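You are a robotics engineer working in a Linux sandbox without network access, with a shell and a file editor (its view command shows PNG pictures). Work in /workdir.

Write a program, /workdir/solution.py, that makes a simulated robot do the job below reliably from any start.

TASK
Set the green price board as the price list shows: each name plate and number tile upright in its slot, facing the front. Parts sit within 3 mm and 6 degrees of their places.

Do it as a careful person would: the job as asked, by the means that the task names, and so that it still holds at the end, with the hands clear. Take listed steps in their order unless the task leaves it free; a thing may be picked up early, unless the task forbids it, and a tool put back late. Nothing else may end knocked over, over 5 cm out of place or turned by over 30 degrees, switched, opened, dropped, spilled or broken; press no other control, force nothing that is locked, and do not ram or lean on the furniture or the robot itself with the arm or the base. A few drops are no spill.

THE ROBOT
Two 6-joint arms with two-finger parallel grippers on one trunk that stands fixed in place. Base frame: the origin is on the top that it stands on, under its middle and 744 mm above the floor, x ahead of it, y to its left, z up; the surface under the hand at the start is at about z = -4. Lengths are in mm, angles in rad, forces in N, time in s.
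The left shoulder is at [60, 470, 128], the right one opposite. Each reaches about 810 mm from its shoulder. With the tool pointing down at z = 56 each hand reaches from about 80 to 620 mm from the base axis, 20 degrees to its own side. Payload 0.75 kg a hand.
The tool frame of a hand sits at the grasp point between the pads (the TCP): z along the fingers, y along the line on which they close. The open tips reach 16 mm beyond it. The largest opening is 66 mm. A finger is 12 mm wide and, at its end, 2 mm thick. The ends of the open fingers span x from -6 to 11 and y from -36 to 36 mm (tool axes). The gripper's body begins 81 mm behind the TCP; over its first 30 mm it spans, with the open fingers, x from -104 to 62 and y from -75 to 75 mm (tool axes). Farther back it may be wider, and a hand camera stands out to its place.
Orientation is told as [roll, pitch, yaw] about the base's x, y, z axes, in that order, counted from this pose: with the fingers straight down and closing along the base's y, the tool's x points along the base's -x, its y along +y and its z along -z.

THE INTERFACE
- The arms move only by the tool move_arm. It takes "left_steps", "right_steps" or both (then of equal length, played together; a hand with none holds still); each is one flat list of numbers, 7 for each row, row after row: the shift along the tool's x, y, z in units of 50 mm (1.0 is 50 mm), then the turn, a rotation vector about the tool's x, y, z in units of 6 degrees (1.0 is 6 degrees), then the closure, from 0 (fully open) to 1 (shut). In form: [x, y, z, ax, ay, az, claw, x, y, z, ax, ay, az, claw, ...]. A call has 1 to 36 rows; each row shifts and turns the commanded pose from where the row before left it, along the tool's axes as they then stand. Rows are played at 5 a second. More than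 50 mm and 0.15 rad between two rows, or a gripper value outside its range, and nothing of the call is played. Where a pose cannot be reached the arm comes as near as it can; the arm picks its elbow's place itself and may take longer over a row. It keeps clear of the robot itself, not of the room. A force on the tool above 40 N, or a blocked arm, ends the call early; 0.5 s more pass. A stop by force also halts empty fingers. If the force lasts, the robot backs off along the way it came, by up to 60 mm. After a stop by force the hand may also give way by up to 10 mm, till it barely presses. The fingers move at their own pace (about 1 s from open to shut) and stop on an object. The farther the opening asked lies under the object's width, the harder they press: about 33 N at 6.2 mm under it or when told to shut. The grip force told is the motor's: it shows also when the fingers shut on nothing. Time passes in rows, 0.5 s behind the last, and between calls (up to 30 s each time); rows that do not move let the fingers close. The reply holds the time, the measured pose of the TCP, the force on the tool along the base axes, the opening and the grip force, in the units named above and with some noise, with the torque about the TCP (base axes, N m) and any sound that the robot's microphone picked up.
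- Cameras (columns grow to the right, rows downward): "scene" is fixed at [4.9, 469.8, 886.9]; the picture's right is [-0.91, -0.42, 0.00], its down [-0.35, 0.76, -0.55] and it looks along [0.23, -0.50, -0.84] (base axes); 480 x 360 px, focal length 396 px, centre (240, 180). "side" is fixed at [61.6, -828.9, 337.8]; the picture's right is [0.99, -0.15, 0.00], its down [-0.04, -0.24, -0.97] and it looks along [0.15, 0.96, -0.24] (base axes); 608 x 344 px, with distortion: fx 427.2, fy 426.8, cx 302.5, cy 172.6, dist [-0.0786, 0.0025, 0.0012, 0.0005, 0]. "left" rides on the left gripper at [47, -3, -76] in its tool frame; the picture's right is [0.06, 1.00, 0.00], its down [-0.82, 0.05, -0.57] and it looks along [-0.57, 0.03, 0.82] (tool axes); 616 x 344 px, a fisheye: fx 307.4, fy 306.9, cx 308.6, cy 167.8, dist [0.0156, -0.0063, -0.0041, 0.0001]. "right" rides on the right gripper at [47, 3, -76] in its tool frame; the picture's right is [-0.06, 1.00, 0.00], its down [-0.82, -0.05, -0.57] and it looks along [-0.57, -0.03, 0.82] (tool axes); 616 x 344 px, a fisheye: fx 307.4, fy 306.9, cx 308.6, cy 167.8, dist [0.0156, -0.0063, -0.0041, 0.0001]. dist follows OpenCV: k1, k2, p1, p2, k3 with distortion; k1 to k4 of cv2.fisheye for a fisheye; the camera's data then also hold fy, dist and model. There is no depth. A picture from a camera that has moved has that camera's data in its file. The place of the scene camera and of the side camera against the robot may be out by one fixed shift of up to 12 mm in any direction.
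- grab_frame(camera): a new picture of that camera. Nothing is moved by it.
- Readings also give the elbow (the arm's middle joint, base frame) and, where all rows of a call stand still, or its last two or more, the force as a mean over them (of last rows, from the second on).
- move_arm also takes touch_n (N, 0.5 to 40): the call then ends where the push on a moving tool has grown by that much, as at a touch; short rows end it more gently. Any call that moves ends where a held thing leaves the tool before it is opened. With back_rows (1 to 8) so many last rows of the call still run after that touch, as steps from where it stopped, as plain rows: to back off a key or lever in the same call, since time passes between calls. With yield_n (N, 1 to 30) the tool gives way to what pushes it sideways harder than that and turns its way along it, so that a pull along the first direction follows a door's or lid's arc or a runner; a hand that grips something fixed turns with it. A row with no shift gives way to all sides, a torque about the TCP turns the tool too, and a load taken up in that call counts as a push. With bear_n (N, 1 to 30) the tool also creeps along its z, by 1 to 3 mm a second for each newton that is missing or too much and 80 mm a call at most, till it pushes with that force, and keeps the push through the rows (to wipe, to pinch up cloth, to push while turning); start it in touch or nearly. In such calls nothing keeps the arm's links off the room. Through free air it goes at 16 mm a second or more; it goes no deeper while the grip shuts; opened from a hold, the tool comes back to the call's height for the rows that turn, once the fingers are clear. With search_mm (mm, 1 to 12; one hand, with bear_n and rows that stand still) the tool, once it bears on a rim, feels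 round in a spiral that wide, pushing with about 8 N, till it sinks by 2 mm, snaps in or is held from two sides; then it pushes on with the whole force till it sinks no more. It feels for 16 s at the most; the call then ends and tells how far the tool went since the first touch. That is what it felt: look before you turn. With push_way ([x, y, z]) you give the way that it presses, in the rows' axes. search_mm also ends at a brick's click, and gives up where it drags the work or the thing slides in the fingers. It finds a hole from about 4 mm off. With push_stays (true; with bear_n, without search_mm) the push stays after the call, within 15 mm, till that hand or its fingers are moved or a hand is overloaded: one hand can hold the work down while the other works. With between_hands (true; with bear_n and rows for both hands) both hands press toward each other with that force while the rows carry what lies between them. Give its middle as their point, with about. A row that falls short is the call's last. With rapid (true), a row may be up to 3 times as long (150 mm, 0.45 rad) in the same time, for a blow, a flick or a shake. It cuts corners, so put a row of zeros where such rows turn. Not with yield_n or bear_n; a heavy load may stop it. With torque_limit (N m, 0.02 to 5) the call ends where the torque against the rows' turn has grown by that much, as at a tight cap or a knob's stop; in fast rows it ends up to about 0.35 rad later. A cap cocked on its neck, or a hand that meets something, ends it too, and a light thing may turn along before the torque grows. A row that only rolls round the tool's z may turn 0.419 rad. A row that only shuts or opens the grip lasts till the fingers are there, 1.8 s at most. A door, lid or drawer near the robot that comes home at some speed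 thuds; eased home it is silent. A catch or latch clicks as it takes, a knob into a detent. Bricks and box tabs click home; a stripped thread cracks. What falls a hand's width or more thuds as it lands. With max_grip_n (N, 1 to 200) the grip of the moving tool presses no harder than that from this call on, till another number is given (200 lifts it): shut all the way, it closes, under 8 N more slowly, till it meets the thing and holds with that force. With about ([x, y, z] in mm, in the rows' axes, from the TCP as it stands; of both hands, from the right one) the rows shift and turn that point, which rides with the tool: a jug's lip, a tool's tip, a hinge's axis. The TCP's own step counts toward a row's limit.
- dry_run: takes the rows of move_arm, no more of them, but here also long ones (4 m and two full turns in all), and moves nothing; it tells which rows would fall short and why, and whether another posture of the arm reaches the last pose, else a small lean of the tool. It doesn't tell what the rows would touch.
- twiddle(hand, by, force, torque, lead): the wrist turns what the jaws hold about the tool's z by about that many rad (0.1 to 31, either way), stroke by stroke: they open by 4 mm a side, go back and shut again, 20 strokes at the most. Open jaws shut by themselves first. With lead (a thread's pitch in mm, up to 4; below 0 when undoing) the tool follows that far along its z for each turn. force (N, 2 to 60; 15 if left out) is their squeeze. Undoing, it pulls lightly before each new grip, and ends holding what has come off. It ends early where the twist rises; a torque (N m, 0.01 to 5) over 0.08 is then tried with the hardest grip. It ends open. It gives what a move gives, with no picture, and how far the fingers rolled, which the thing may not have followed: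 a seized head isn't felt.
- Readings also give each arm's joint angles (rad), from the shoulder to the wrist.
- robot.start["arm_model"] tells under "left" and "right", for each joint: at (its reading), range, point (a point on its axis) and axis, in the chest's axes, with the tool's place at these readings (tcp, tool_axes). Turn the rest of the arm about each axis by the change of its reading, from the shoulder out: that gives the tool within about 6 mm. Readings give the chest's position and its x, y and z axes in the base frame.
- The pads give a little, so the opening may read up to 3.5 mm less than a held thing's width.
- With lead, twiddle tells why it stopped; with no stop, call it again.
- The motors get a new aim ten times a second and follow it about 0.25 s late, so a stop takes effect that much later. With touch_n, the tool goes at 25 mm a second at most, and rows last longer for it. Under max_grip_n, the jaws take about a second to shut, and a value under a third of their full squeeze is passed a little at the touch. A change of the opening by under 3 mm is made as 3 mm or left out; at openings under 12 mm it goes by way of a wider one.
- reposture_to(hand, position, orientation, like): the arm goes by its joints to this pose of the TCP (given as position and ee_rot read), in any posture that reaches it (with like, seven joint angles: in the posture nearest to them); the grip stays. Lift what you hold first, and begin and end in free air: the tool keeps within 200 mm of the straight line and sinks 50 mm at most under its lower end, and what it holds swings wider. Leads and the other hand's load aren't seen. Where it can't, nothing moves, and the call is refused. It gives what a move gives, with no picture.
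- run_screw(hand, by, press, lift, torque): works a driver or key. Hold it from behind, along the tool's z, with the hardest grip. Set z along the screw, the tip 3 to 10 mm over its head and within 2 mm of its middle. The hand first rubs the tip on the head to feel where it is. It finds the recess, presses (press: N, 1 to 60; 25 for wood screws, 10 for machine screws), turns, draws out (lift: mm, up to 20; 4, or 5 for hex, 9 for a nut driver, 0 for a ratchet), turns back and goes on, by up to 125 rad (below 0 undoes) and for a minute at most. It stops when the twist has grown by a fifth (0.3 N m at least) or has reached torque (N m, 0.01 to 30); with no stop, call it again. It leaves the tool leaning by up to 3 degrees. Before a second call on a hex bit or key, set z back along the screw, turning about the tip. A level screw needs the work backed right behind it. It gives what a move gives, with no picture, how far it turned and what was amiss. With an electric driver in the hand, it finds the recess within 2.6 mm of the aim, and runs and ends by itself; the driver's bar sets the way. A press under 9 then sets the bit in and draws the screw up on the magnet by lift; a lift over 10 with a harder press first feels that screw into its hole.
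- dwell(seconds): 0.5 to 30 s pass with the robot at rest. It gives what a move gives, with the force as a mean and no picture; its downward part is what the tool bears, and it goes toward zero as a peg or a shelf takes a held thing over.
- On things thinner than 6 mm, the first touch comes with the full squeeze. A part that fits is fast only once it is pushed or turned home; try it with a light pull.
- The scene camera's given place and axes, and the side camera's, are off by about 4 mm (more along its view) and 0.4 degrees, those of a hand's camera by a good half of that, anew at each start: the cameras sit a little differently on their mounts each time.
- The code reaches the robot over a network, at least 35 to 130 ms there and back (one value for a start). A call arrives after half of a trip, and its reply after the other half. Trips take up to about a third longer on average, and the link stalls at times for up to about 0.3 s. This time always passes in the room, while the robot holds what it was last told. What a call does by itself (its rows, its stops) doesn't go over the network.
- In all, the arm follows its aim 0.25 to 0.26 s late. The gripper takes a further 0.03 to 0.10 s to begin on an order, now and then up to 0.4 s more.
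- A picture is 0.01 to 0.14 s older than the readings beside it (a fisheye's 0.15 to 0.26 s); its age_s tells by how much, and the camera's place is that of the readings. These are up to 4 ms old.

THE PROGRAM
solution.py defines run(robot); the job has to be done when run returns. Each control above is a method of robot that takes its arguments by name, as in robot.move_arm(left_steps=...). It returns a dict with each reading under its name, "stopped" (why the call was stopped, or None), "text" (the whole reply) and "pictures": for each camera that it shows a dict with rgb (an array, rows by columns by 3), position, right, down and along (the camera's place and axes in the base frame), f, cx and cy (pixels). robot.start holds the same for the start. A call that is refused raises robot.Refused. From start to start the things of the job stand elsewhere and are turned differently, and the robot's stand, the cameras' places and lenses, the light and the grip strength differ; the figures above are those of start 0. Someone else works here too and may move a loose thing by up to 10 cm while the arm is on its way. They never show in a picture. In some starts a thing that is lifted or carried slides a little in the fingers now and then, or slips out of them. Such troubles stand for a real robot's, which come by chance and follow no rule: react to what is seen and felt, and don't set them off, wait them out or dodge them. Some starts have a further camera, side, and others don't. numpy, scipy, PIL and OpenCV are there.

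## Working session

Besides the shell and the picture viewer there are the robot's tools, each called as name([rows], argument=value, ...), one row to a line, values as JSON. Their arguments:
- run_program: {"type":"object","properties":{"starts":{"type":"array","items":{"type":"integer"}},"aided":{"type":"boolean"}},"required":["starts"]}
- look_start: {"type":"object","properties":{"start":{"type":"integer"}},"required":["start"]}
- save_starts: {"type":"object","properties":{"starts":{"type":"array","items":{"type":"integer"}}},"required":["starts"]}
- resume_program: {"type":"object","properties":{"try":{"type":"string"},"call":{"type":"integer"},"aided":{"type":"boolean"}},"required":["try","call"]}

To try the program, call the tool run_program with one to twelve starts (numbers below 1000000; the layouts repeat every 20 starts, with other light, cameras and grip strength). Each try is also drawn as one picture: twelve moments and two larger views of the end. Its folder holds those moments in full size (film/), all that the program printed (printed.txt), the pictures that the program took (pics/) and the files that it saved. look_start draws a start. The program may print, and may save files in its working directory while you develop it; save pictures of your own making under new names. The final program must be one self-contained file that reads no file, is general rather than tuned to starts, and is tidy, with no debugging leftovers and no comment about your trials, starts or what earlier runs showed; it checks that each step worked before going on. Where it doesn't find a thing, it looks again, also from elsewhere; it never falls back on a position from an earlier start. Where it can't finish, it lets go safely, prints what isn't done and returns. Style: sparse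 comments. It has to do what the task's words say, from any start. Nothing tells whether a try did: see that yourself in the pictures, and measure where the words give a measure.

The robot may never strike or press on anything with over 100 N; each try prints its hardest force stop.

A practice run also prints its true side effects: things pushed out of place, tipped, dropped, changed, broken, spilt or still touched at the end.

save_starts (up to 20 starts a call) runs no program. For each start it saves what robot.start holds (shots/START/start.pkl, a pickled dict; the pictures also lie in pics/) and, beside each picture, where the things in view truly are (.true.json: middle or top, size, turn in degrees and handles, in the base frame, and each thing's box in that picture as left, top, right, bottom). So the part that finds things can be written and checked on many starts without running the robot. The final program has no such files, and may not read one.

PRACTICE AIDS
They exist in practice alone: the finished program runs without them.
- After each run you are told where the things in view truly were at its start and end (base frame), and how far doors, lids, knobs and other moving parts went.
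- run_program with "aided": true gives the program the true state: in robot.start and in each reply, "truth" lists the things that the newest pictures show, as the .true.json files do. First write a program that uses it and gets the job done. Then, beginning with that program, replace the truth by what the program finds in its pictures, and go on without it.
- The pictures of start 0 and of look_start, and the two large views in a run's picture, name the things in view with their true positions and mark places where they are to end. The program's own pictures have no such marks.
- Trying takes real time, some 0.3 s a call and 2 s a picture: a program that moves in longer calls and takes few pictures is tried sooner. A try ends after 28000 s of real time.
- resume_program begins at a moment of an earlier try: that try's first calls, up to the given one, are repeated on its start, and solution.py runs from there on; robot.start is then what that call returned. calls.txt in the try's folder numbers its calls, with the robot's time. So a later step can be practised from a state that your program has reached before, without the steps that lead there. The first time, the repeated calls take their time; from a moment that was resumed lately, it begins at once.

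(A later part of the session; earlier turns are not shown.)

View /workdir/v/m.png

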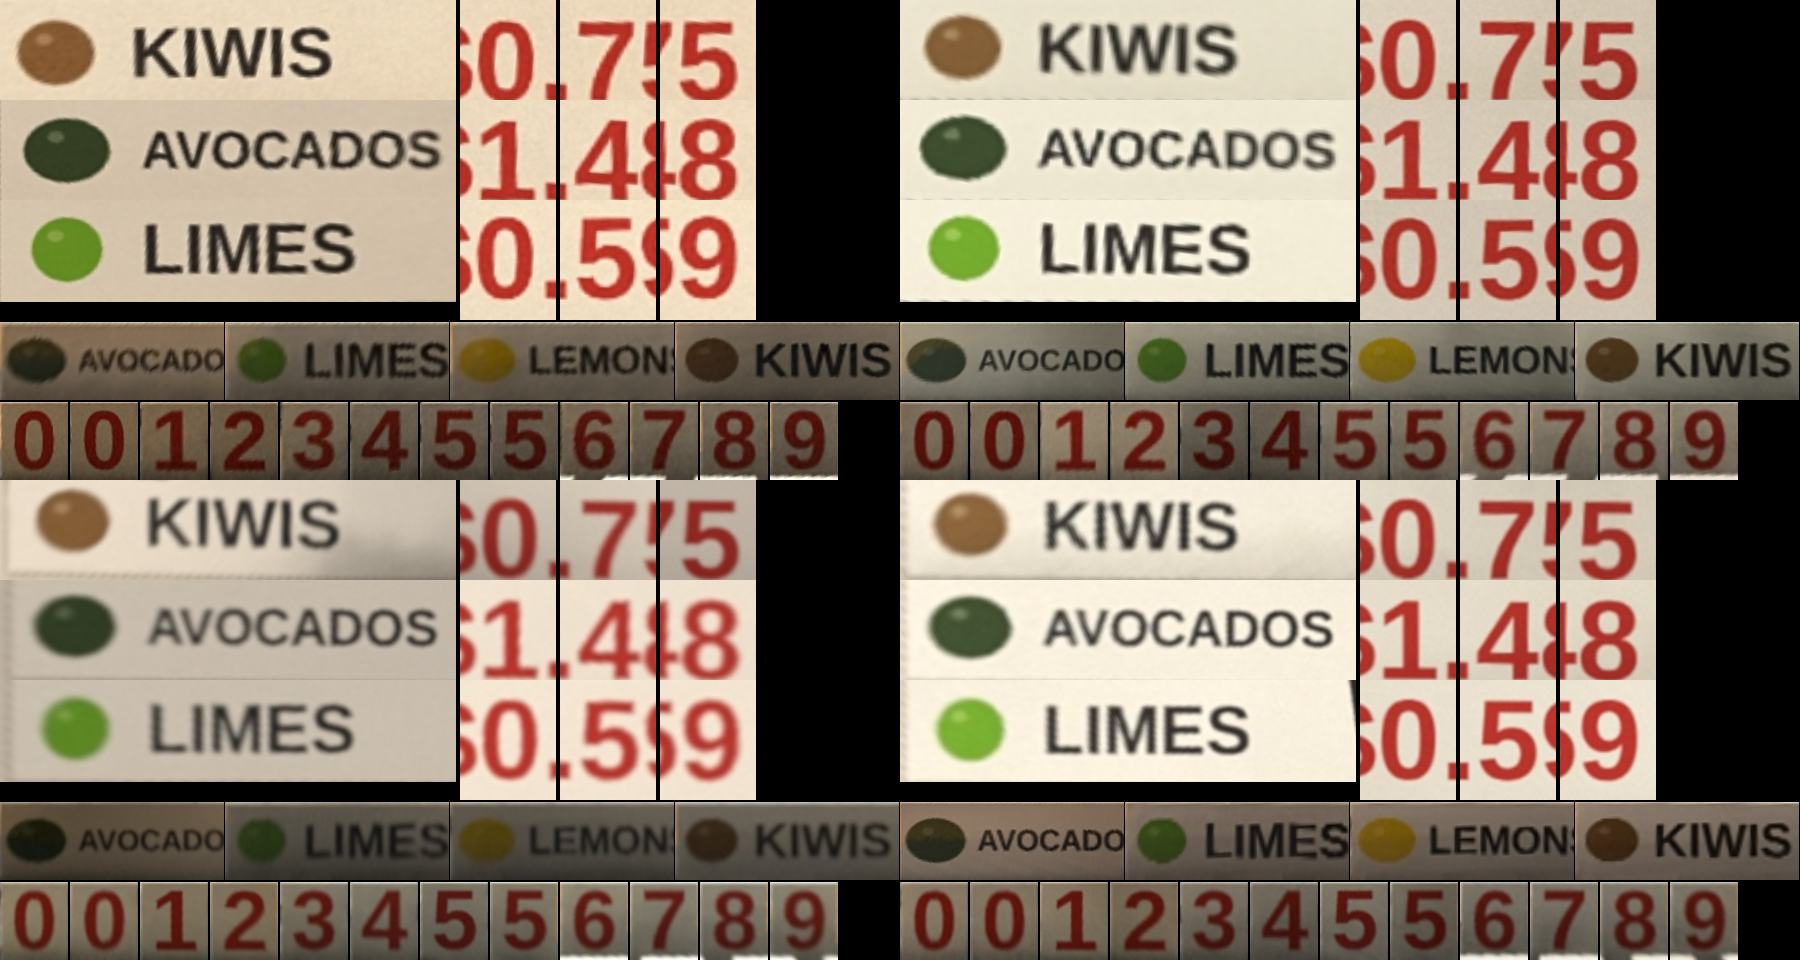

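```bash
cd /workdir && ls && wc -l src/* && cat src/1_geometry.py src/2_vision.py
```

```text
ba.py
build.py
cal.pkl
cal.py
core.py
ed.py
fing.py
fing2.py
fr.pkl
fr.py
geo.py
geo2.py
geo3.py
geo4.py
kin.py
lst.py
mont.py
o.txt
o1.txt
pics
rp.py
runs
shots
solution.py
src
start0
t_disc.py
v
vis.py
  127 src/1_geometry.py
  341 src/2_vision.py
  238 src/3_world.py
  170 src/4_arm.py
   74 src/5_reading.py
  151 src/6_task.py
   74 src/dev.py
   17 src/x1.py
   21 src/x2.py
 1213 total
"""Sets the price board from the price list, guided by the two hand cameras.

Poses are 4x4 matrices in mm. The frame of a thing or part has its origin under
its middle, x to the right as seen from the front, y to the back and z up.
"""
import itertools

import cv2
import numpy as np
from scipy import ndimage
from scipy.optimize import linear_sum_assignment
from scipy.spatial.transform import Rotation

DEG = np.pi / 180
TILE, PLATE, THICK, TALL = 34.0, 130.0, 6.0, 52.0


class Trouble(Exception):
    """A step did not work."""


# ---------------------------------------------------------------- geometry

def frame(rotation=None, place=(0, 0, 0)):
    pose = np.eye(4)
    if rotation is not None:
        pose[:3, :3] = rotation
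    pose[:3, 3] = place
    return pose


def shift(x=0.0, y=0.0, z=0.0):
    return frame(None, (x, y, z))


def turn(axis, angle):
    i, j = {"x": (1, 2), "y": (2, 0), "z": (0, 1)}[axis]
    pose = np.eye(4)
    pose[i, i] = pose[j, j] = np.cos(angle)
    pose[j, i] = np.sin(angle)
    pose[i, j] = -pose[j, i]
    return pose


def inv(pose):
    return frame(pose[:3, :3].T, -pose[:3, :3].T @ pose[:3, 3])


def apply(pose, points):
    return np.asarray(points) @ pose[:3, :3].T + pose[:3, 3]


def twist(v):
    return frame(cv2.Rodrigues(np.array(v[3:], float))[0], v[:3])


def untwist(pose):
    return np.r_[pose[:3, 3], Rotation.from_matrix(pose[:3, :3]).as_rotvec()]


def adjoint(pose):
    r = pose[:3, :3]
    return np.block([[r, np.cross(np.eye(3), pose[:3, 3]) @ r], [np.zeros((3, 3)), r]])


def spread(pose, mm, degrees):
    """Covariance of a twist that has these deviations along the axes of pose."""
    root = adjoint(pose) * np.r_[np.ones(3) * mm, np.ones(3) * degrees * DEG]
    return root @ root.T


def unit(v):
    return v / (np.linalg.norm(v, axis=-1, keepdims=True) + 1e-12)


def corners(x, y, z):
    return np.array(list(itertools.product(x, y, z)), float)


class Chain:
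    """Kinematics of one arm: waist, shoulder, elbow and a three-joint wrist."""

    def __init__(self, model, chest):
        points = np.array(model["point"], float)
        upper = points[3] - points[1]
        self.sign = np.sign(model["axis"][0][2])
        self.shoulder = points[1] + chest
        self.upper = np.linalg.norm(upper)
        self.fore = np.linalg.norm(points[5] - points[3])
        self.hand = np.linalg.norm(np.array(model["tcp"]) - points[5])
        waist = self.sign * model["at"][0]
        self.crank = np.arctan2(upper[:2] @ [np.cos(waist), np.sin(waist)], upper[2]) - model["at"][1]
        self.limits = np.delete(np.array(model["range"], float), 2, axis=0)
        # Keep away from the stretched elbow and the straight wrist.
        self.limits[2, 0], self.limits[4, 0] = self.crank + 0.12, 0.12

    def forward(self, q):
        waist = turn("z", self.sign * q[0])
        fore = waist @ turn("y", q[1] + q[2])
        pose = fore @ turn("z", self.sign * q[3]) @ turn("y", q[4]) @ turn("z", self.sign * q[5])
        pose[:3, 3] = (self.shoulder + self.upper * (waist @ turn("y", q[1] + self.crank))[:3, 2]
                       + self.fore * fore[:3, 2] + self.hand * pose[:3, 2])
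        return pose

    def inverse(self, pose):
        d = pose[:3, 3] - self.hand * pose[:3, 2] - self.shoulder
        far, a, b = np.linalg.norm(d), self.upper, self.fore
        waist, line = np.arctan2(d[1], d[0]), np.arctan2(np.hypot(d[0], d[1]), d[2])
        upper = line - np.arccos(np.clip((a * a + far * far - b * b) / (2 * a * far), -1, 1))
        fore = line + np.arccos(np.clip((b * b + far * far - a * a) / (2 * b * far), -1, 1))
        w = (turn("z", waist) @ turn("y", fore)).T @ pose
        return np.array([self.sign * waist, upper - self.crank, fore - upper + self.crank,
                         self.sign * np.arctan2(w[1, 2], w[0, 2]), np.arccos(np.clip(w[2, 2], -1, 1)),
                         self.sign * np.arctan2(w[2, 1], -w[2, 0])])

    def leeway(self, q):
        return min((q - self.limits[:, 0]).min(), (self.limits[:, 1] - q).min())

    def load(self, q):
        """Rough gravity torque on each joint, N m."""
        s, c = np.sin(q[1] + q[2]), np.cos(q[1] + q[2])
        elbow = 3.4 * s + 0.55 * (s * np.cos(q[4]) + c * np.cos(q[3]) * np.sin(q[4]))
        return np.array([0, elbow + 6.6 * np.sin(q[1] + self.crank), elbow,
                         -0.55 * s * np.sin(q[3]) * np.sin(q[4]),
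                         0.55 * (c * np.sin(q[4]) + s * np.cos(q[3]) * np.cos(q[4])), 0])


# ---------------------------------------------------------------- pictures

WOOD, GREEN, HOLE, GREY, WHITE = range(5)
# Typical colour of an upright and of a level face of each material.
SHADES = np.array([(215, 170, 120), (215, 170, 120), (22, 42, 26), (60, 105, 75), (20, 30, 22), (20, 30, 22),
                   (65, 60, 58), (110, 108, 112), (120, 110, 98), (240, 232, 215)], float)
# Outline of a shut finger as its camera sees it: inner edge, tip, back, knuckle.
FINGER = np.array([(-34.0, 9.0, -74.4), (-24.66, 6.35, -49.05), (-1.4, -0.23, 14.15), (8.83, 0.01, 15.21),
                   (17.84, 24.61, -34.68), (26.5, 25.3, -46.2), (26.9, 26.5, -52.0), (24.4, 27.0, -57.4),
                   (18.6, 27.9, -59.9), (3.0, 28.0, -72.0)])
RANDOM = np.random.default_rng(0)


class Shot:
    """A picture of a hand's fisheye camera."""

    def __init__(self, picture):
        self.rgb = np.asarray(picture["rgb"], np.float32)
        self.linear = ((self.rgb + 8) / 255) ** 2.2
        self.focal = np.array([picture["f"], picture.get("fy", picture["f"])])
        self.centre = np.array([picture["cx"], picture["cy"]]) - 0.5
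        self.bend = np.r_[np.array(picture["dist"], float)[::-1], 1.0]
        axes = np.column_stack([picture["right"], picture["down"], picture["along"]])
        self.told_pose = frame(Rotation.from_matrix(axes).as_matrix(), picture["position"])
        v, u = np.indices(self.rgb.shape[:2])
        self.mask = (np.hypot(u - self.centre[0], v - self.centre[1]) < 1.07 * self.focal[0]).astype(np.uint8)
        self.hide([])

    def project(self, points):
        r = np.hypot(points[..., 0], points[..., 1]) + 1e-9
        angle = np.minimum(np.arctan2(r, points[..., 2]), 1.5)
        return points[..., :2] * (angle * np.polyval(self.bend, angle ** 2) / r)[..., None] * self.focal + self.centre

    def rays(self, uv):
        xy = (uv - self.centre) / self.focal
        angle = r = np.linalg.norm(xy, axis=-1, keepdims=True) + 1e-9
        for _ in range(4):
            angle = r / np.polyval(self.bend, angle ** 2)
        return np.concatenate([xy / r * np.sin(angle), np.cos(angle)], -1)

    @staticmethod
    def sample(image, uv):
        return cv2.remap(image, uv.astype(np.float32), None, cv2.INTER_LINEAR)

    def hide(self, polygons):
        """Masks the polygons; self.room is each pixel's distance from what is masked."""
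        for polygon in polygons:
            cv2.fillPoly(self.mask, [np.round(polygon).astype(np.int32)], 0)
        self.room = cv2.distanceTransform(np.pad(self.mask, 1), cv2.DIST_L2, 3)[1:-1, 1:-1].copy()

    def hull(self, view, box):
        """The polygon that a box (x0, x1, y0, y1, z0, z1) covers."""
        points = corners(*(np.linspace(box[k], box[k + 1], 5) for k in (0, 2, 4)))
        return cv2.convexHull(np.round(self.project(apply(view, points))).astype(np.int32))[:, 0]

    def hide_fingers(self, mount, opening):
        outline = np.linspace(FINGER[:-1], FINGER[1:], 6, axis=1).reshape(-1, 3) + [0, opening / 2, 0]
        sides = [self.project(apply(inv(mount), outline * [1, s, 1])) for s in (-1, 1)]
        self.hide([np.vstack([uv, uv[[-1, 0]] + [0, 999]]) for uv in sides])

    def normals(self, points, ways):
        """Pixels of edge points, the edges' normals there and their pixels per mm."""
        uv = self.project(points)
        along = (self.project(points + 0.1 * ways) - uv) * 10
        return uv, unit(along)[:, ::-1] * [1, -1], np.linalg.norm(along, axis=1)

    def jacobian(self, points, normal):
        uv = self.project(points)
        move = np.stack([((self.project(points + 0.01 * e) - uv) * normal).sum(1) * 100 for e in np.eye(3)], 1)
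        return np.hstack([move, np.cross(points, move)])

    def slopes(self, uv, normal, contrast, reach):
        """Relative change of colour towards contrast, at each pixel along the normals."""
        grid = uv[:, None] + np.arange(-reach - 3, reach + 4.0)[:, None] * normal[:, None]
        along = (normal[:, ::-1] * [1, -1])[:, None]
        line = sum(self.sample(self.linear, grid + k * along) for k in (-1.5, 0, 1.5))
        level = ndimage.gaussian_filter1d(line, 7.0, axis=1, mode="reflect") * 2.2 + 1e-3
        slope = ndimage.gaussian_filter1d(line, 1.0, axis=1, order=1, mode="nearest") / level
        return ((slope * contrast[:, None]).sum(2) * (self.sample(self.room, grid) > 3.5))[:, 3:-3]


def strongest(slopes, floor=0.04):
    """Offset of the best edge in each row, and whether there is one."""
    reach = slopes.shape[1] // 2
    offsets = np.arange(1 - reach, reach)
    a, b, c = slopes[:, :-2], slopes[:, 1:-1], slopes[:, 2:]
    peak = (b > a) & (b >= c) & (b > floor) & (a * c != 0)
    score = peak * np.minimum(b, 0.25) * np.exp(-2.0 * (offsets / reach) ** 2)
    at = np.arange(len(slopes)), score.argmax(1)
    a, b, c = a[at], b[at], c[at]
    return offsets[at[1]] + np.clip(0.5 * (a - c) / (a - 2 * b + c - 1e-9), -1, 1), score[at] > 0


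def fit_mount(told, shots):
    """The camera's pose on its hand, from the fingers' outlines in (shot, opening) pairs."""
    spans = [(1, 0.05, 0.95, 24), (2, 0.25, 0.75, 6), (3, 0.12, 0.82, 18)]
    points = np.vstack([FINGER[k] + np.linspace(a, b, n)[:, None] * (FINGER[k + 1] - FINGER[k]) for k, a, b, n in spans])
    ways = np.vstack([np.tile(unit(FINGER[k + 1] - FINGER[k]), (n, 1)) for k, _, _, n in spans])
    prior = 0.3 * np.linalg.inv(spread(np.eye(4), 1.8, 0.17))
    mount = told
    for reach in (28, 20, 14, 9, 6, 4):
        found = []
        for (shot, opening), side in itertools.product(shots, (-1, 1)):
            seen = apply(inv(mount), (points + [0, opening / 2, 0]) * [1, side, 1])
            uv, normal, _ = shot.normals(seen, side * ways * [1, side, 1] @ mount[:3, :3])
            slopes = shot.slopes(uv, normal, np.full((len(uv), 3), 0.58), reach)
            found.append((shot.jacobian(seen, normal), *strongest(slopes, 0.1)))
        jac, off, ok = map(np.concatenate, zip(*found))
        step = np.zeros(6)
        for k in range(8):
            weight = ok / (1 + ((off - jac @ step) / max(0.7, reach / (1 + k))) ** 2) ** 2
            step = np.linalg.solve(jac.T * weight @ jac + prior,
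                                   jac.T @ (weight * off) - prior @ untwist(inv(mount) @ told))
        mount = mount @ inv(twist(step))
    return mount, np.mean(ok & (abs(off - jac @ step) < 1))


class Solid:
    """A shape made of boxes (x0, x1, y0, y1, z0, z1, material), with points along its edges."""

    def __init__(self, boxes, pitch=3.0):
        boxes = np.array(boxes, float)
        self.low, self.high, self.material = boxes[:, 0:6:2], boxes[:, 1:6:2], boxes[:, 6].astype(int)
        self.pitch = pitch
        points, axes, owners = [], [], []
        for box, size in enumerate(self.high - self.low):
            for axis, corner in itertools.product(range(3), itertools.product((0.0, 1.0), repeat=2)):
                n = int(round(size[axis] / pitch))
                if n and (size[2] > 1.5 or corner[1]):
                    share = np.insert(np.tile(corner, (n, 1)), axis, (np.arange(n) + 0.5) / n, axis=1)
                    points.append(self.low[box] + share * size)
                    axes += [axis] * n
                    owners += [box] * n
        self.points, self.axis, self.owner = np.vstack(points), np.array(axes), np.array(owners)
        # A slot looks dark from part way down its bevel.
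        self.marks = self.points - np.outer(self.material[self.owner] == HOLE, [0, 0, 0.5])

    def cast(self, view, rays):
        """Distance to the first hit of each camera ray, and the shade there."""
        origin, scale = inv(view)[:3, 3], 1 / (rays @ view[:3, :3] + 1e-12)[:, None]
        a, b = (self.low - origin) * scale, (self.high - origin) * scale
        entries = np.minimum(a, b)
        near = entries.max(2)
        near[(near > np.maximum(a, b).min(2)) | (near < 0)] = np.inf
        at = np.arange(len(rays)), near.argmin(1)
        return near[at], np.where(np.isfinite(near[at]), 2 * self.material[at[1]] + (entries[at].argmax(1) == 2), 0)


class Edges:
    """The edge points of a solid that should show in a shot, among other (solid, relative pose) pairs."""

    def __init__(self, shot, solid, view, others=()):
        def cast(rays):
            hits = [solid.cast(view, rays)] + [other.cast(view @ pose, rays) for other, pose in others]
            far, shade = map(np.array, zip(*hits))
            return far.min(0), shade[far.argmin(0), np.arange(len(rays))]

        points = apply(view, solid.points)
        index = np.flatnonzero(shot.sample(shot.room, shot.project(points)[None])[0] > 6)
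        index = index[cast(points[index])[0] > 0.997]
        uv, normal, scale = shot.normals(points[index], view[:3, :3].T[solid.axis[index]])
        shade = [cast(shot.rays(uv + k * normal))[1] for k in (2.5, 0.15, -0.15, -2.5)]
        contrast = np.log((SHADES[shade[0]] + 25) / (SHADES[shade[3]] + 25))
        keep = (np.linalg.norm(contrast, axis=1) > 0.45) & (shade[0] == shade[1]) & (shade[2] == shade[3])
        # Wood may lie in shadow, so against anything about as bright only its hue counts.
        light = contrast.mean(1, keepdims=True)
        by_hue = (np.minimum(shade[0], shade[3]) == 0)[:, None] & (abs(light) < 0.5)
        contrast = np.where(by_hue, 2 * unit(contrast - light), unit(contrast))
        self.index, self.normal, self.contrast = index[keep], normal[keep], contrast[keep]
        self.weight = np.minimum(1, scale[keep] * solid.pitch / 4)
        self.marks = solid.marks[self.index]
        self.uv = shot.project(apply(view, self.marks))


class Fit:
    """The pose of a solid in the camera's frame, fitted to a shot's edges from a guess and its covariance."""

    def __init__(self, shot, solid, guess, doubt, others=(), least=30):
        self.shot, self.solid, self.others, self.least = shot, solid, others, least
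        self.view, self.quality, self.support, self.info = guess, 0.0, 0.0, np.zeros((6, 6))
        if self.search(doubt) and self.search(doubt / 6):
            self.refine(guess, np.linalg.inv(doubt))

    def look(self):
        self.edges = Edges(self.shot, self.solid, self.view, self.others)
        return len(self.edges.index) >= self.least

    def search(self, doubt):
        if not self.look():
            return False
        e = self.edges
        some = RANDOM.permutation(len(e.index))[:400]
        root = np.linalg.cholesky(doubt)
        jac = self.shot.jacobian(apply(self.view, e.marks[some]), e.normal[some]) @ root
        scatter = np.percentile(np.linalg.norm(jac, axis=1), 70)
        reach = int(np.clip(3 * scatter, 8, 70))
        slopes = np.clip(self.shot.slopes(e.uv[some], e.normal[some], e.contrast[some], reach) / 0.2, -0.3, 1)
        weight = e.weight[some] / e.weight[some].sum()
        tries = np.vstack([np.zeros(6), RANDOM.normal(size=(1500, 6))])
        for blur in np.geomspace(max(scatter / 3, 1.5), 1, 5):
            soft = ndimage.maximum_filter1d(slopes, 2 * int(blur) - 1, axis=1)
            soft = ndimage.gaussian_filter1d(soft, 0.7 * blur, axis=1)
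            soft[:, [0, -1]] = 0
            at = np.clip(np.rint(tries @ jac.T).astype(int) + reach, 0, 2 * reach)
            best = tries[np.argsort(0.003 * (tries ** 2).sum(1) - soft[np.arange(len(jac)), at] @ weight)[:50]]
            stride = np.linalg.cholesky(np.linalg.inv(jac.T @ jac / len(jac) / (0.4 * blur) ** 2 + 4 * np.eye(6)))
            tries = np.vstack([best, np.repeat(best, 29, axis=0) + RANDOM.normal(size=(1450, 6)) @ stride.T])
        self.view = twist(root @ best[0]) @ self.view
        return True

    def refine(self, guess, prior):
        for reach in (6, 4, 3):
            if not self.look():
                return
            e = self.edges
            off, ok = strongest(self.shot.slopes(e.uv, e.normal, e.contrast, reach))
            target = e.uv + off[:, None] * e.normal
            for k in range(6):
                points = apply(self.view, e.marks)
                jac = self.shot.jacobian(points, e.normal)
                miss = ((target - self.shot.project(points)) * e.normal).sum(1)
                weight = e.weight * ok / (1 + (miss / max(0.9, reach / (2 + k))) ** 2) ** 2
                self.info = jac.T * weight @ jac
                pull = jac.T @ (weight * miss) - prior @ untwist(self.view @ inv(guess))
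                self.view = twist(np.linalg.solve(self.info + prior, pull)) @ self.view
        self.agree = ok & (abs(miss) < 1.5)
        self.support = e.weight @ self.agree
        # Long edges say nothing about a shift along them, so the cross edges are judged apart.
        long = self.solid.axis[e.index] == 0
        self.quality = min((e.weight @ (self.agree & group) + 2) / (e.weight @ group + 3) for group in (long, ~long))


def tints(shot):
    """Log red to green, log green to blue and log brightness, with the wooden top as the standard."""
    logs = np.log(cv2.GaussianBlur(shot.rgb, (0, 0), 1.2) + 4)
    warm, yellow, light = logs[..., 0] - logs[..., 1], logs[..., 1] - logs[..., 2], logs[..., 1]
    wood = (shot.room > 0) & (warm > 0.1) & (warm < 0.45) & (yellow > 0.22) & (light > 4.4)
    top = [np.median(v[wood]) for v in (warm, yellow, light)] if wood.sum() > 2000 else (0.23, 0.34, 5.1)
    return warm - top[0] + 0.23, yellow - top[1] + 0.34, light - top[2]


def stands(places, level):
    """Rotations (to multiply row vectors with) and origins of places (x, y, yaw) on the table."""
    turns = Rotation.from_euler("z", places[:, 2:]).as_matrix().transpose(0, 2, 1)
    return turns, np.c_[places[:, :2], np.full(len(places), level)][:, None]


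def climb(score, tries, count, strides):
    """The best places (x, y, yaw), well apart, by a random search about the tries."""
    for stride in (*strides, 0.0):
        best = []
        for place in tries[np.argsort(-score(tries))]:
            if all(np.hypot(*(place - other)[:2]) > 45 or np.cos(place[2] - other[2]) < 0.85 for other in best):
                best.append(place)
                if len(best) == count:
                    break
        tries = np.repeat(best, 100, axis=0)
        tries = np.vstack([best, tries + RANDOM.normal(size=tries.shape) * [16, 16, 0.16] * stride])
    return best


def ground(shot, camera, uv, height):
    """Where the pixels' rays come down to the height, and whether that is over the table."""
    rays = shot.rays(uv) @ camera[:3, :3].T
    spots = camera[:2, 3] + rays[:, :2] * ((height - camera[2, 3]) / np.minimum(rays[:, 2], -1e-3))[:, None]
    return spots, (spots[:, 0] > 0) & (spots[:, 0] < 850) & (abs(spots[:, 1]) < 580)


def rough_places(shot, free, camera, solid, level):
    """Places on the table at which the solid covers free pixels of its own colour."""
    warm, yellow, light = tints(shot)
    material = solid.material[0]
    if material == GREEN:
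        odds = np.where(warm < -0.12, 1.0, np.where(light < -1.1, 0.0, -1.0))
    else:
        odds = np.where((warm > -0.12) & (warm + yellow < 0.36) & (light > -1.35), light < -0.12, -1.0)
    odds = (odds * free).astype(np.float32)
    uv = np.argwhere(cv2.blur(odds, (9, 9)) > 0.5)[:, ::-1]
    spots, on_table = ground(shot, camera, uv, level + solid.high[:, 2].max() / 2)
    spots = spots[on_table]
    if len(spots) < 300:
        return []
    size = solid.high - solid.low
    faces = [(box, axis, end) for box in range(len(size)) for axis in range(3) for end in (0, 1)]
    areas = np.array([np.prod(size[box]) / size[box, axis] * (axis < 2 or end) * (solid.material[box] == material)
                      for box, axis, end in faces])
    box, axis, end = np.array(faces)[RANDOM.choice(len(faces), 300, p=areas / areas.sum())].T
    share = RANDOM.random((len(box), 3))
    share[np.arange(len(box)), axis] = end
    points, normals = solid.low[box] + share * size[box], np.eye(3)[axis] * (2 * end - 1)[:, None]
    probe = (points + 0.5 * normals)[:, None]
    outer = ~((probe > solid.low) & (probe < solid.high)).all(2).any(1)

    def cover(tries):
        turns, origins = stands(tries, level)
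        sight = points[outer] @ turns + origins - camera[:3, 3]
        area = np.maximum(0, -(sight * (normals[outer] @ turns)).sum(2)) / np.linalg.norm(sight, axis=2) ** 3
        return (area * shot.sample(odds, shot.project(sight @ camera[:3, :3]))).sum(1)

    tries = np.c_[spots[RANDOM.integers(len(spots), size=2500)] + RANDOM.normal(0, 30, (2500, 2)),
                  RANDOM.uniform(-np.pi, np.pi, 2500)]
    return climb(cover, tries, 8, (1.0, 0.6, 0.3))


# The price list: its sheet on the easel, its lines from the bottom up, and the middles of "$" and the digits.
SHEET = shift(y=-100) @ turn("x", -30 * DEG)
LINES, FIGURES = (52.7, 132.5, 212.3), (65, 96, 144, 175)


def find_sheet(shot, free, camera, level):
    """The place of the price list, known by its red prices under a green heading."""
    warm = tints(shot)[0]
    tint = (np.clip((warm - 0.3) / 0.5, 0, 1) - np.clip(-(warm + 0.03) / 0.25, 0, 1)) * free
    tint = cv2.GaussianBlur(tint.astype(np.float32), (0, 0), 2)
    figures = corners(FIGURES, [0], LINES)
    points = np.vstack([corners(np.arange(30, 208, 7), [0], np.arange(18, 250, 8)),
                        corners(np.arange(-200, 201, 25), [0], np.arange(250, 325, 7))])
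    points += RANDOM.uniform(-3, 3, points.shape) * [1, 0, 1]
    inside = (abs(points[:, None] - figures) < [13.5, 1, 19.5]).all(2)
    pattern = 0.6 * inside.any(1) - 0.6 * (abs(points[:, 2] - 285) < 22)

    def seen(tries):
        turns, origins = stands(tries, level)
        return shot.sample(tint, shot.project(apply(inv(camera), apply(SHEET, points) @ turns + origins)))

    uv = np.argwhere(tint > 0.3)[:, ::-1]
    if len(uv) < 200:
        return None
    guess = apply(SHEET, figures)[RANDOM.integers(len(figures), size=3000)]
    spots, on_table = ground(shot, camera, uv[RANDOM.integers(len(uv), size=3000)], level + guess[:, 2])
    if on_table.sum() < 100:
        return None
    yaws = np.arctan2(*(spots - camera[:2, 3]).T[::-1]) - np.pi / 2 + RANDOM.uniform(-1, 1, 3000)
    tries = np.c_[spots - Rotation.from_euler("z", yaws[:, None]).apply(guess)[:, :2], yaws][on_table]
    place = climb(lambda t: -((seen(t) - pattern) ** 2).sum(1), tries, 4, (0.8, 0.5, 0.3, 0.2, 0.1, 0.05))[0]
    found = seen(place[None])[0]
    if (found @ inside > 0.2 * inside.sum(0)).sum() >= 10 and abs(found[pattern == 0]).mean() < 0.1:
        return place
    return None
```

```bash
cd /workdir && cat src/3_world.py
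```

```text
# ---------------------------------------------------------------- what is where

class Part:
    """A name plate or a number tile."""

    def __init__(self, width):
        self.width = width
        self.face = None
        self.box = np.array([-width / 2, width / 2, -THICK / 2, THICK / 2, 0, TALL, WHITE])
        self.solid = Solid([self.box], 1.0)


class Slot:
    def __init__(self, thing, x, y, rim, depth, width, part=None):
        self.thing, self.depth, self.width, self.part = thing, depth, width, part
        self.seat = shift(x, y, rim - depth)
        self.along = 0.0

    def boxes(self):
        x, y, z = self.seat[:3, 3]
        boxes = []
        if self.part:
            boxes.append(self.part.box + [x + self.along, x + self.along, y, y, z, z, 0])
        if not self.part or self.part.width < self.width:
            half, rim = self.width / 2 + 1, z + self.depth
            boxes.append((x - half, x + half, y - 4.1, y + 4.1, rim, rim + 0.01, HOLE))
        return boxes


class Thing:
    """Something that stands on the table."""

    def __init__(self, name):
        self.name, self.body, self.slots = name, [], []
        self.found = False
        self.shape = None, None

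    def solid(self):
        boxes = np.array(self.body + [box for slot in self.slots for box in slot.boxes()], float)
        if not np.array_equal(boxes, self.shape[0]):
            self.shape = boxes, Solid(boxes)
        return self.shape[1]


def make_board():
    board = Thing("price board")
    for y, rim in ((-50, 26), (0, 58), (50, 90)):
        board.body.append((-162, 162, y - 25, y + 25, 0, rim, GREEN))
        board.body += [(x - half, x + half, y - 2.5, y + 2.5, rim, rim + 30, GREEN) for x, half in ((-4, 9), (58, 5.5))]
        board.slots += [Slot(board, x, y, rim, 14, PLATE if x < 0 else TILE) for x in (-86, 30, 86, 128)]
    return board


def make_holder(name, length, rows, columns, width):
    holder = Thing(name)
    for row in range(rows):
        y, rim = 46 * (row - (rows - 1) / 2), 18 + 10 * row
        holder.body.append((-length / 2, length / 2, y - 23, y + 23, 0, rim, GREY))
        holder.slots += [Slot(holder, 46 * (k - (columns - 1) / 2), y, rim, 11, width, Part(width))
                         for k in range(columns)]
    return holder


class World:
    """A Kalman filter over the things' places and the errors of both arms' readings."""

    # Per arm: joint offsets, sag per N m, pose of the base, pose of the camera, passing error of the hand.
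    OFFSET, SAG, BASE, MOUNT, DRIFT = (slice(k, k + 6) for k in range(0, 30, 6))
    PLAY = np.array([0.8, 0.8, 0.8, 0.005, 0.005, 0.004])
    ARM_DOUBT = np.r_[[0.02, 0.02, 0.035, 0.04, 0.04, 0.04], [0, 0.003, 0.008, 0.02, 0.02, 0],
                      [1.5] * 3, [0.004] * 3, [0.3] * 3, [0.002] * 3, PLAY]

    def __init__(self):
        self.board, self.sheet = make_board(), Thing("price list")
        self.paper = Solid([(-210, 210, 0, 1, 6, 307, WHITE)], 50)
        self.tiles = make_holder("tile holder", 194, 3, 4, TILE)
        self.plates = make_holder("plate holder", 156, 4, 1, PLATE)
        self.things = [self.board, self.tiles, self.plates]
        self.cells = {"left": np.arange(30), "right": np.arange(30, 60), "table": np.array([60])}
        self.state = np.r_[np.zeros(60), -4.0]
        self.doubt = np.diag(np.r_[self.ARM_DOUBT, self.ARM_DOUBT, 4.0] ** 2)

    @property
    def level(self):
        return self.state[self.cells["table"][0]]

    def put(self, thing, place):
        """Takes place (x, y, yaw) as a loose guess for the thing."""
        if thing not in self.cells:
            self.cells[thing] = len(self.state) + np.arange(3)
            self.state, self.doubt = np.pad(self.state, (0, 3)), np.pad(self.doubt, (0, 3))
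        cells = self.cells[thing]
        self.state[cells] = place
        self.doubt[cells] = self.doubt[:, cells] = 0
        self.loosen(thing, 60, 20)
        thing.found = True

    def loosen(self, thing, mm, degrees):
        cells = self.cells[thing]
        self.doubt[cells, cells] += np.array([mm, mm, degrees * DEG]) ** 2

    def pose(self, thing, state=None):
        state = self.state if state is None else state
        x, y, yaw = state[self.cells[thing]]
        return shift(x, y, state[self.cells["table"][0]]) @ turn("z", yaw)

    def seat(self, slot):
        return self.pose(slot.thing) @ slot.seat @ shift(slot.along)

    def tool(self, arm, q, state=None):
        """Where the hand truly is when its joints read q."""
        errors = (self.state if state is None else state)[self.cells[arm.side]]
        base = shift(*arm.chain.shoulder)
        hand = arm.chain.forward(q + errors[self.OFFSET] + errors[self.SAG] * arm.chain.load(q))
        return base @ twist(errors[self.BASE]) @ inv(base) @ hand @ twist(errors[self.DRIFT])

    def mount(self, arm, state=None):
        return arm.mount @ twist((self.state if state is None else state)[self.cells[arm.side][self.MOUNT]])

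    def camera(self, arm, state=None):
        return self.tool(arm, arm.q, state) @ self.mount(arm, state)

    def joints(self, arm, pose):
        """The readings at which the hand truly is at pose, and their distance from the limits."""
        errors = self.state[self.cells[arm.side]]
        base = shift(*arm.chain.shoulder)
        true = arm.chain.inverse(base @ inv(base @ twist(errors[self.BASE])) @ pose @ inv(twist(errors[self.DRIFT])))
        q = true - errors[self.OFFSET]
        q = q - errors[self.SAG] * arm.chain.load(q - errors[self.SAG] * arm.chain.load(q))
        return q, min(arm.chain.leeway(q), true[2] - arm.chain.limits[2, 0])

    def drift(self, arm, travel):
        """The passing error of a hand changes as its joints move."""
        cells = self.cells[arm.side][self.DRIFT]
        kept = np.exp(-0.04 - travel / 0.4)
        self.state[cells] *= kept
        self.doubt[cells] *= kept
        self.doubt[:, cells] *= kept
        self.doubt[cells, cells] += (1 - kept ** 2) * self.PLAY ** 2

    def expect(self, arm, thing, state=None):
        """The thing's pose in the arm's camera, and its derivative by the state."""
        state = self.state if state is None else state
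        view = inv(self.camera(arm, state)) @ self.pose(thing, state)
        jac = np.zeros((6, len(state)))
        for cell in np.r_[self.cells[arm.side], self.cells[thing], self.cells["table"]]:
            near = state.copy()
            near[cell] += 1e-5
            change = inv(self.camera(arm, near)) @ self.pose(thing, near) @ inv(view)
            jac[:, cell] = change[[0, 1, 2, 2, 0, 1], [3, 3, 3, 1, 2, 0]] * 1e5
        return view, jac

    def absorb(self, arm, thing, fit):
        state = self.state
        for _ in range(3):
            view, jac = self.expect(arm, thing, state)
            gain = self.doubt @ jac.T @ fit.info @ np.linalg.inv(np.eye(6) + jac @ self.doubt @ jac.T @ fit.info)
            state = self.state + gain @ (untwist(fit.view @ inv(view)) + jac @ (state - self.state))
        doubt = self.doubt - gain @ jac @ self.doubt
        self.state, self.doubt = state, (doubt + doubt.T) / 2

    def headroom(self, points, margin):
        """How far the points could sink before one comes upon a thing, widened by the margin."""
        if self.sheet.found:
            x, y = apply(inv(self.pose(self.sheet)), points).T[:2]
            tops = np.clip(1.73 * (y + 105 + margin), 0, 266) * (abs(x) < 215 + margin) * (y < 100 + margin)
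        else:
            tops = 266.0 * (points[:, 0] > 440)
        for thing in self.things:
            if not thing.found:
                tops = np.maximum(tops, 130)
                continue
            low, high = thing.solid().low, thing.solid().high
            spots = apply(inv(self.pose(thing)), points)[:, None, :2]
            over = ((spots > low[:, :2] - margin) & (spots < high[:, :2] + margin)).all(2)
            tops = np.maximum(tops, (over * high[:, 2]).max(1))
        return (points[:, 2] - self.level - tops).min()

    def around(self, pose, but=None):
        """The other solids, with their poses as seen from pose."""
        others = [(t.solid(), inv(pose) @ self.pose(t)) for t in self.things if t.found and t is not but]
        if self.sheet.found:
            others.append((self.paper, inv(pose) @ self.pose(self.sheet) @ SHEET))
        return others

    def track(self, arm, shot, thing):
        """Fits the thing where it should be; returns the fit if it is there."""
        self.loosen(thing, 0.15, 0.05)
        view, jac = self.expect(arm, thing)
        doubt = 2 * jac @ self.doubt @ jac.T
        others = self.around(self.pose(thing), thing)
        fit = Fit(shot, thing.solid(), view, doubt, others)
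        if fit.quality < 0.8:
            nudged = doubt + spread(view, (6, 6, 0), np.array([0, 0, 3]))
            wider = Fit(shot, thing.solid(), view, nudged, others)
            if wider.quality > max(fit.quality + 0.1, 0.7):
                fit = wider
                self.loosen(thing, 6, 3)
        if fit.quality < 0.62 or fit.support < 25:
            return None
        self.absorb(arm, thing, fit)
        return fit

    def free(self, arm, shot, but):
        """The pixels that show neither the fingers nor another known thing."""
        free = (shot.room > 2).astype(np.float32)
        for thing in self.things:
            if thing.found and thing is not but:
                for box in np.dstack([thing.solid().low, thing.solid().high]).reshape(-1, 6):
                    cv2.fillPoly(free, [shot.hull(inv(self.camera(arm)) @ self.pose(thing), box)], 0)
        return free

    def discover(self, arm, shot, thing):
        """Seeks the thing anywhere in the shot."""
        camera, fits = self.camera(arm), []
        cells = self.cells[arm.side][self.OFFSET]
        unsure = np.sqrt(self.doubt[cells[4], cells[4]]) / DEG
        for x, y, yaw in rough_places(shot, self.free(arm, shot, thing), camera, thing.solid(), self.level):
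            stand = shift(x, y, self.level) @ turn("z", yaw)
            doubt = spread(inv(camera) @ stand, (14, 14, 3 + 4 * unsure), np.array([0.5 + unsure, 0.5 + unsure, 7]))
            fit = Fit(shot, thing.solid(), inv(camera) @ stand, doubt, self.around(stand, thing))
            if fit.quality > 0.72 and fit.support > 120:
                fits.append(fit)
        if not fits:
            return None
        fit = max(fits, key=lambda f: f.support * f.quality ** 3)
        stand = camera @ fit.view
        self.put(thing, (stand[0, 3], stand[1, 3], np.arctan2(stand[1, 0], stand[0, 0])))
        self.absorb(arm, thing, fit)
        return fit

    def discover_sheet(self, arm, shot):
        place = find_sheet(shot, self.free(arm, shot, None), self.camera(arm), self.level)
        if place is not None:
            self.put(self.sheet, place)
        return place is not None
```

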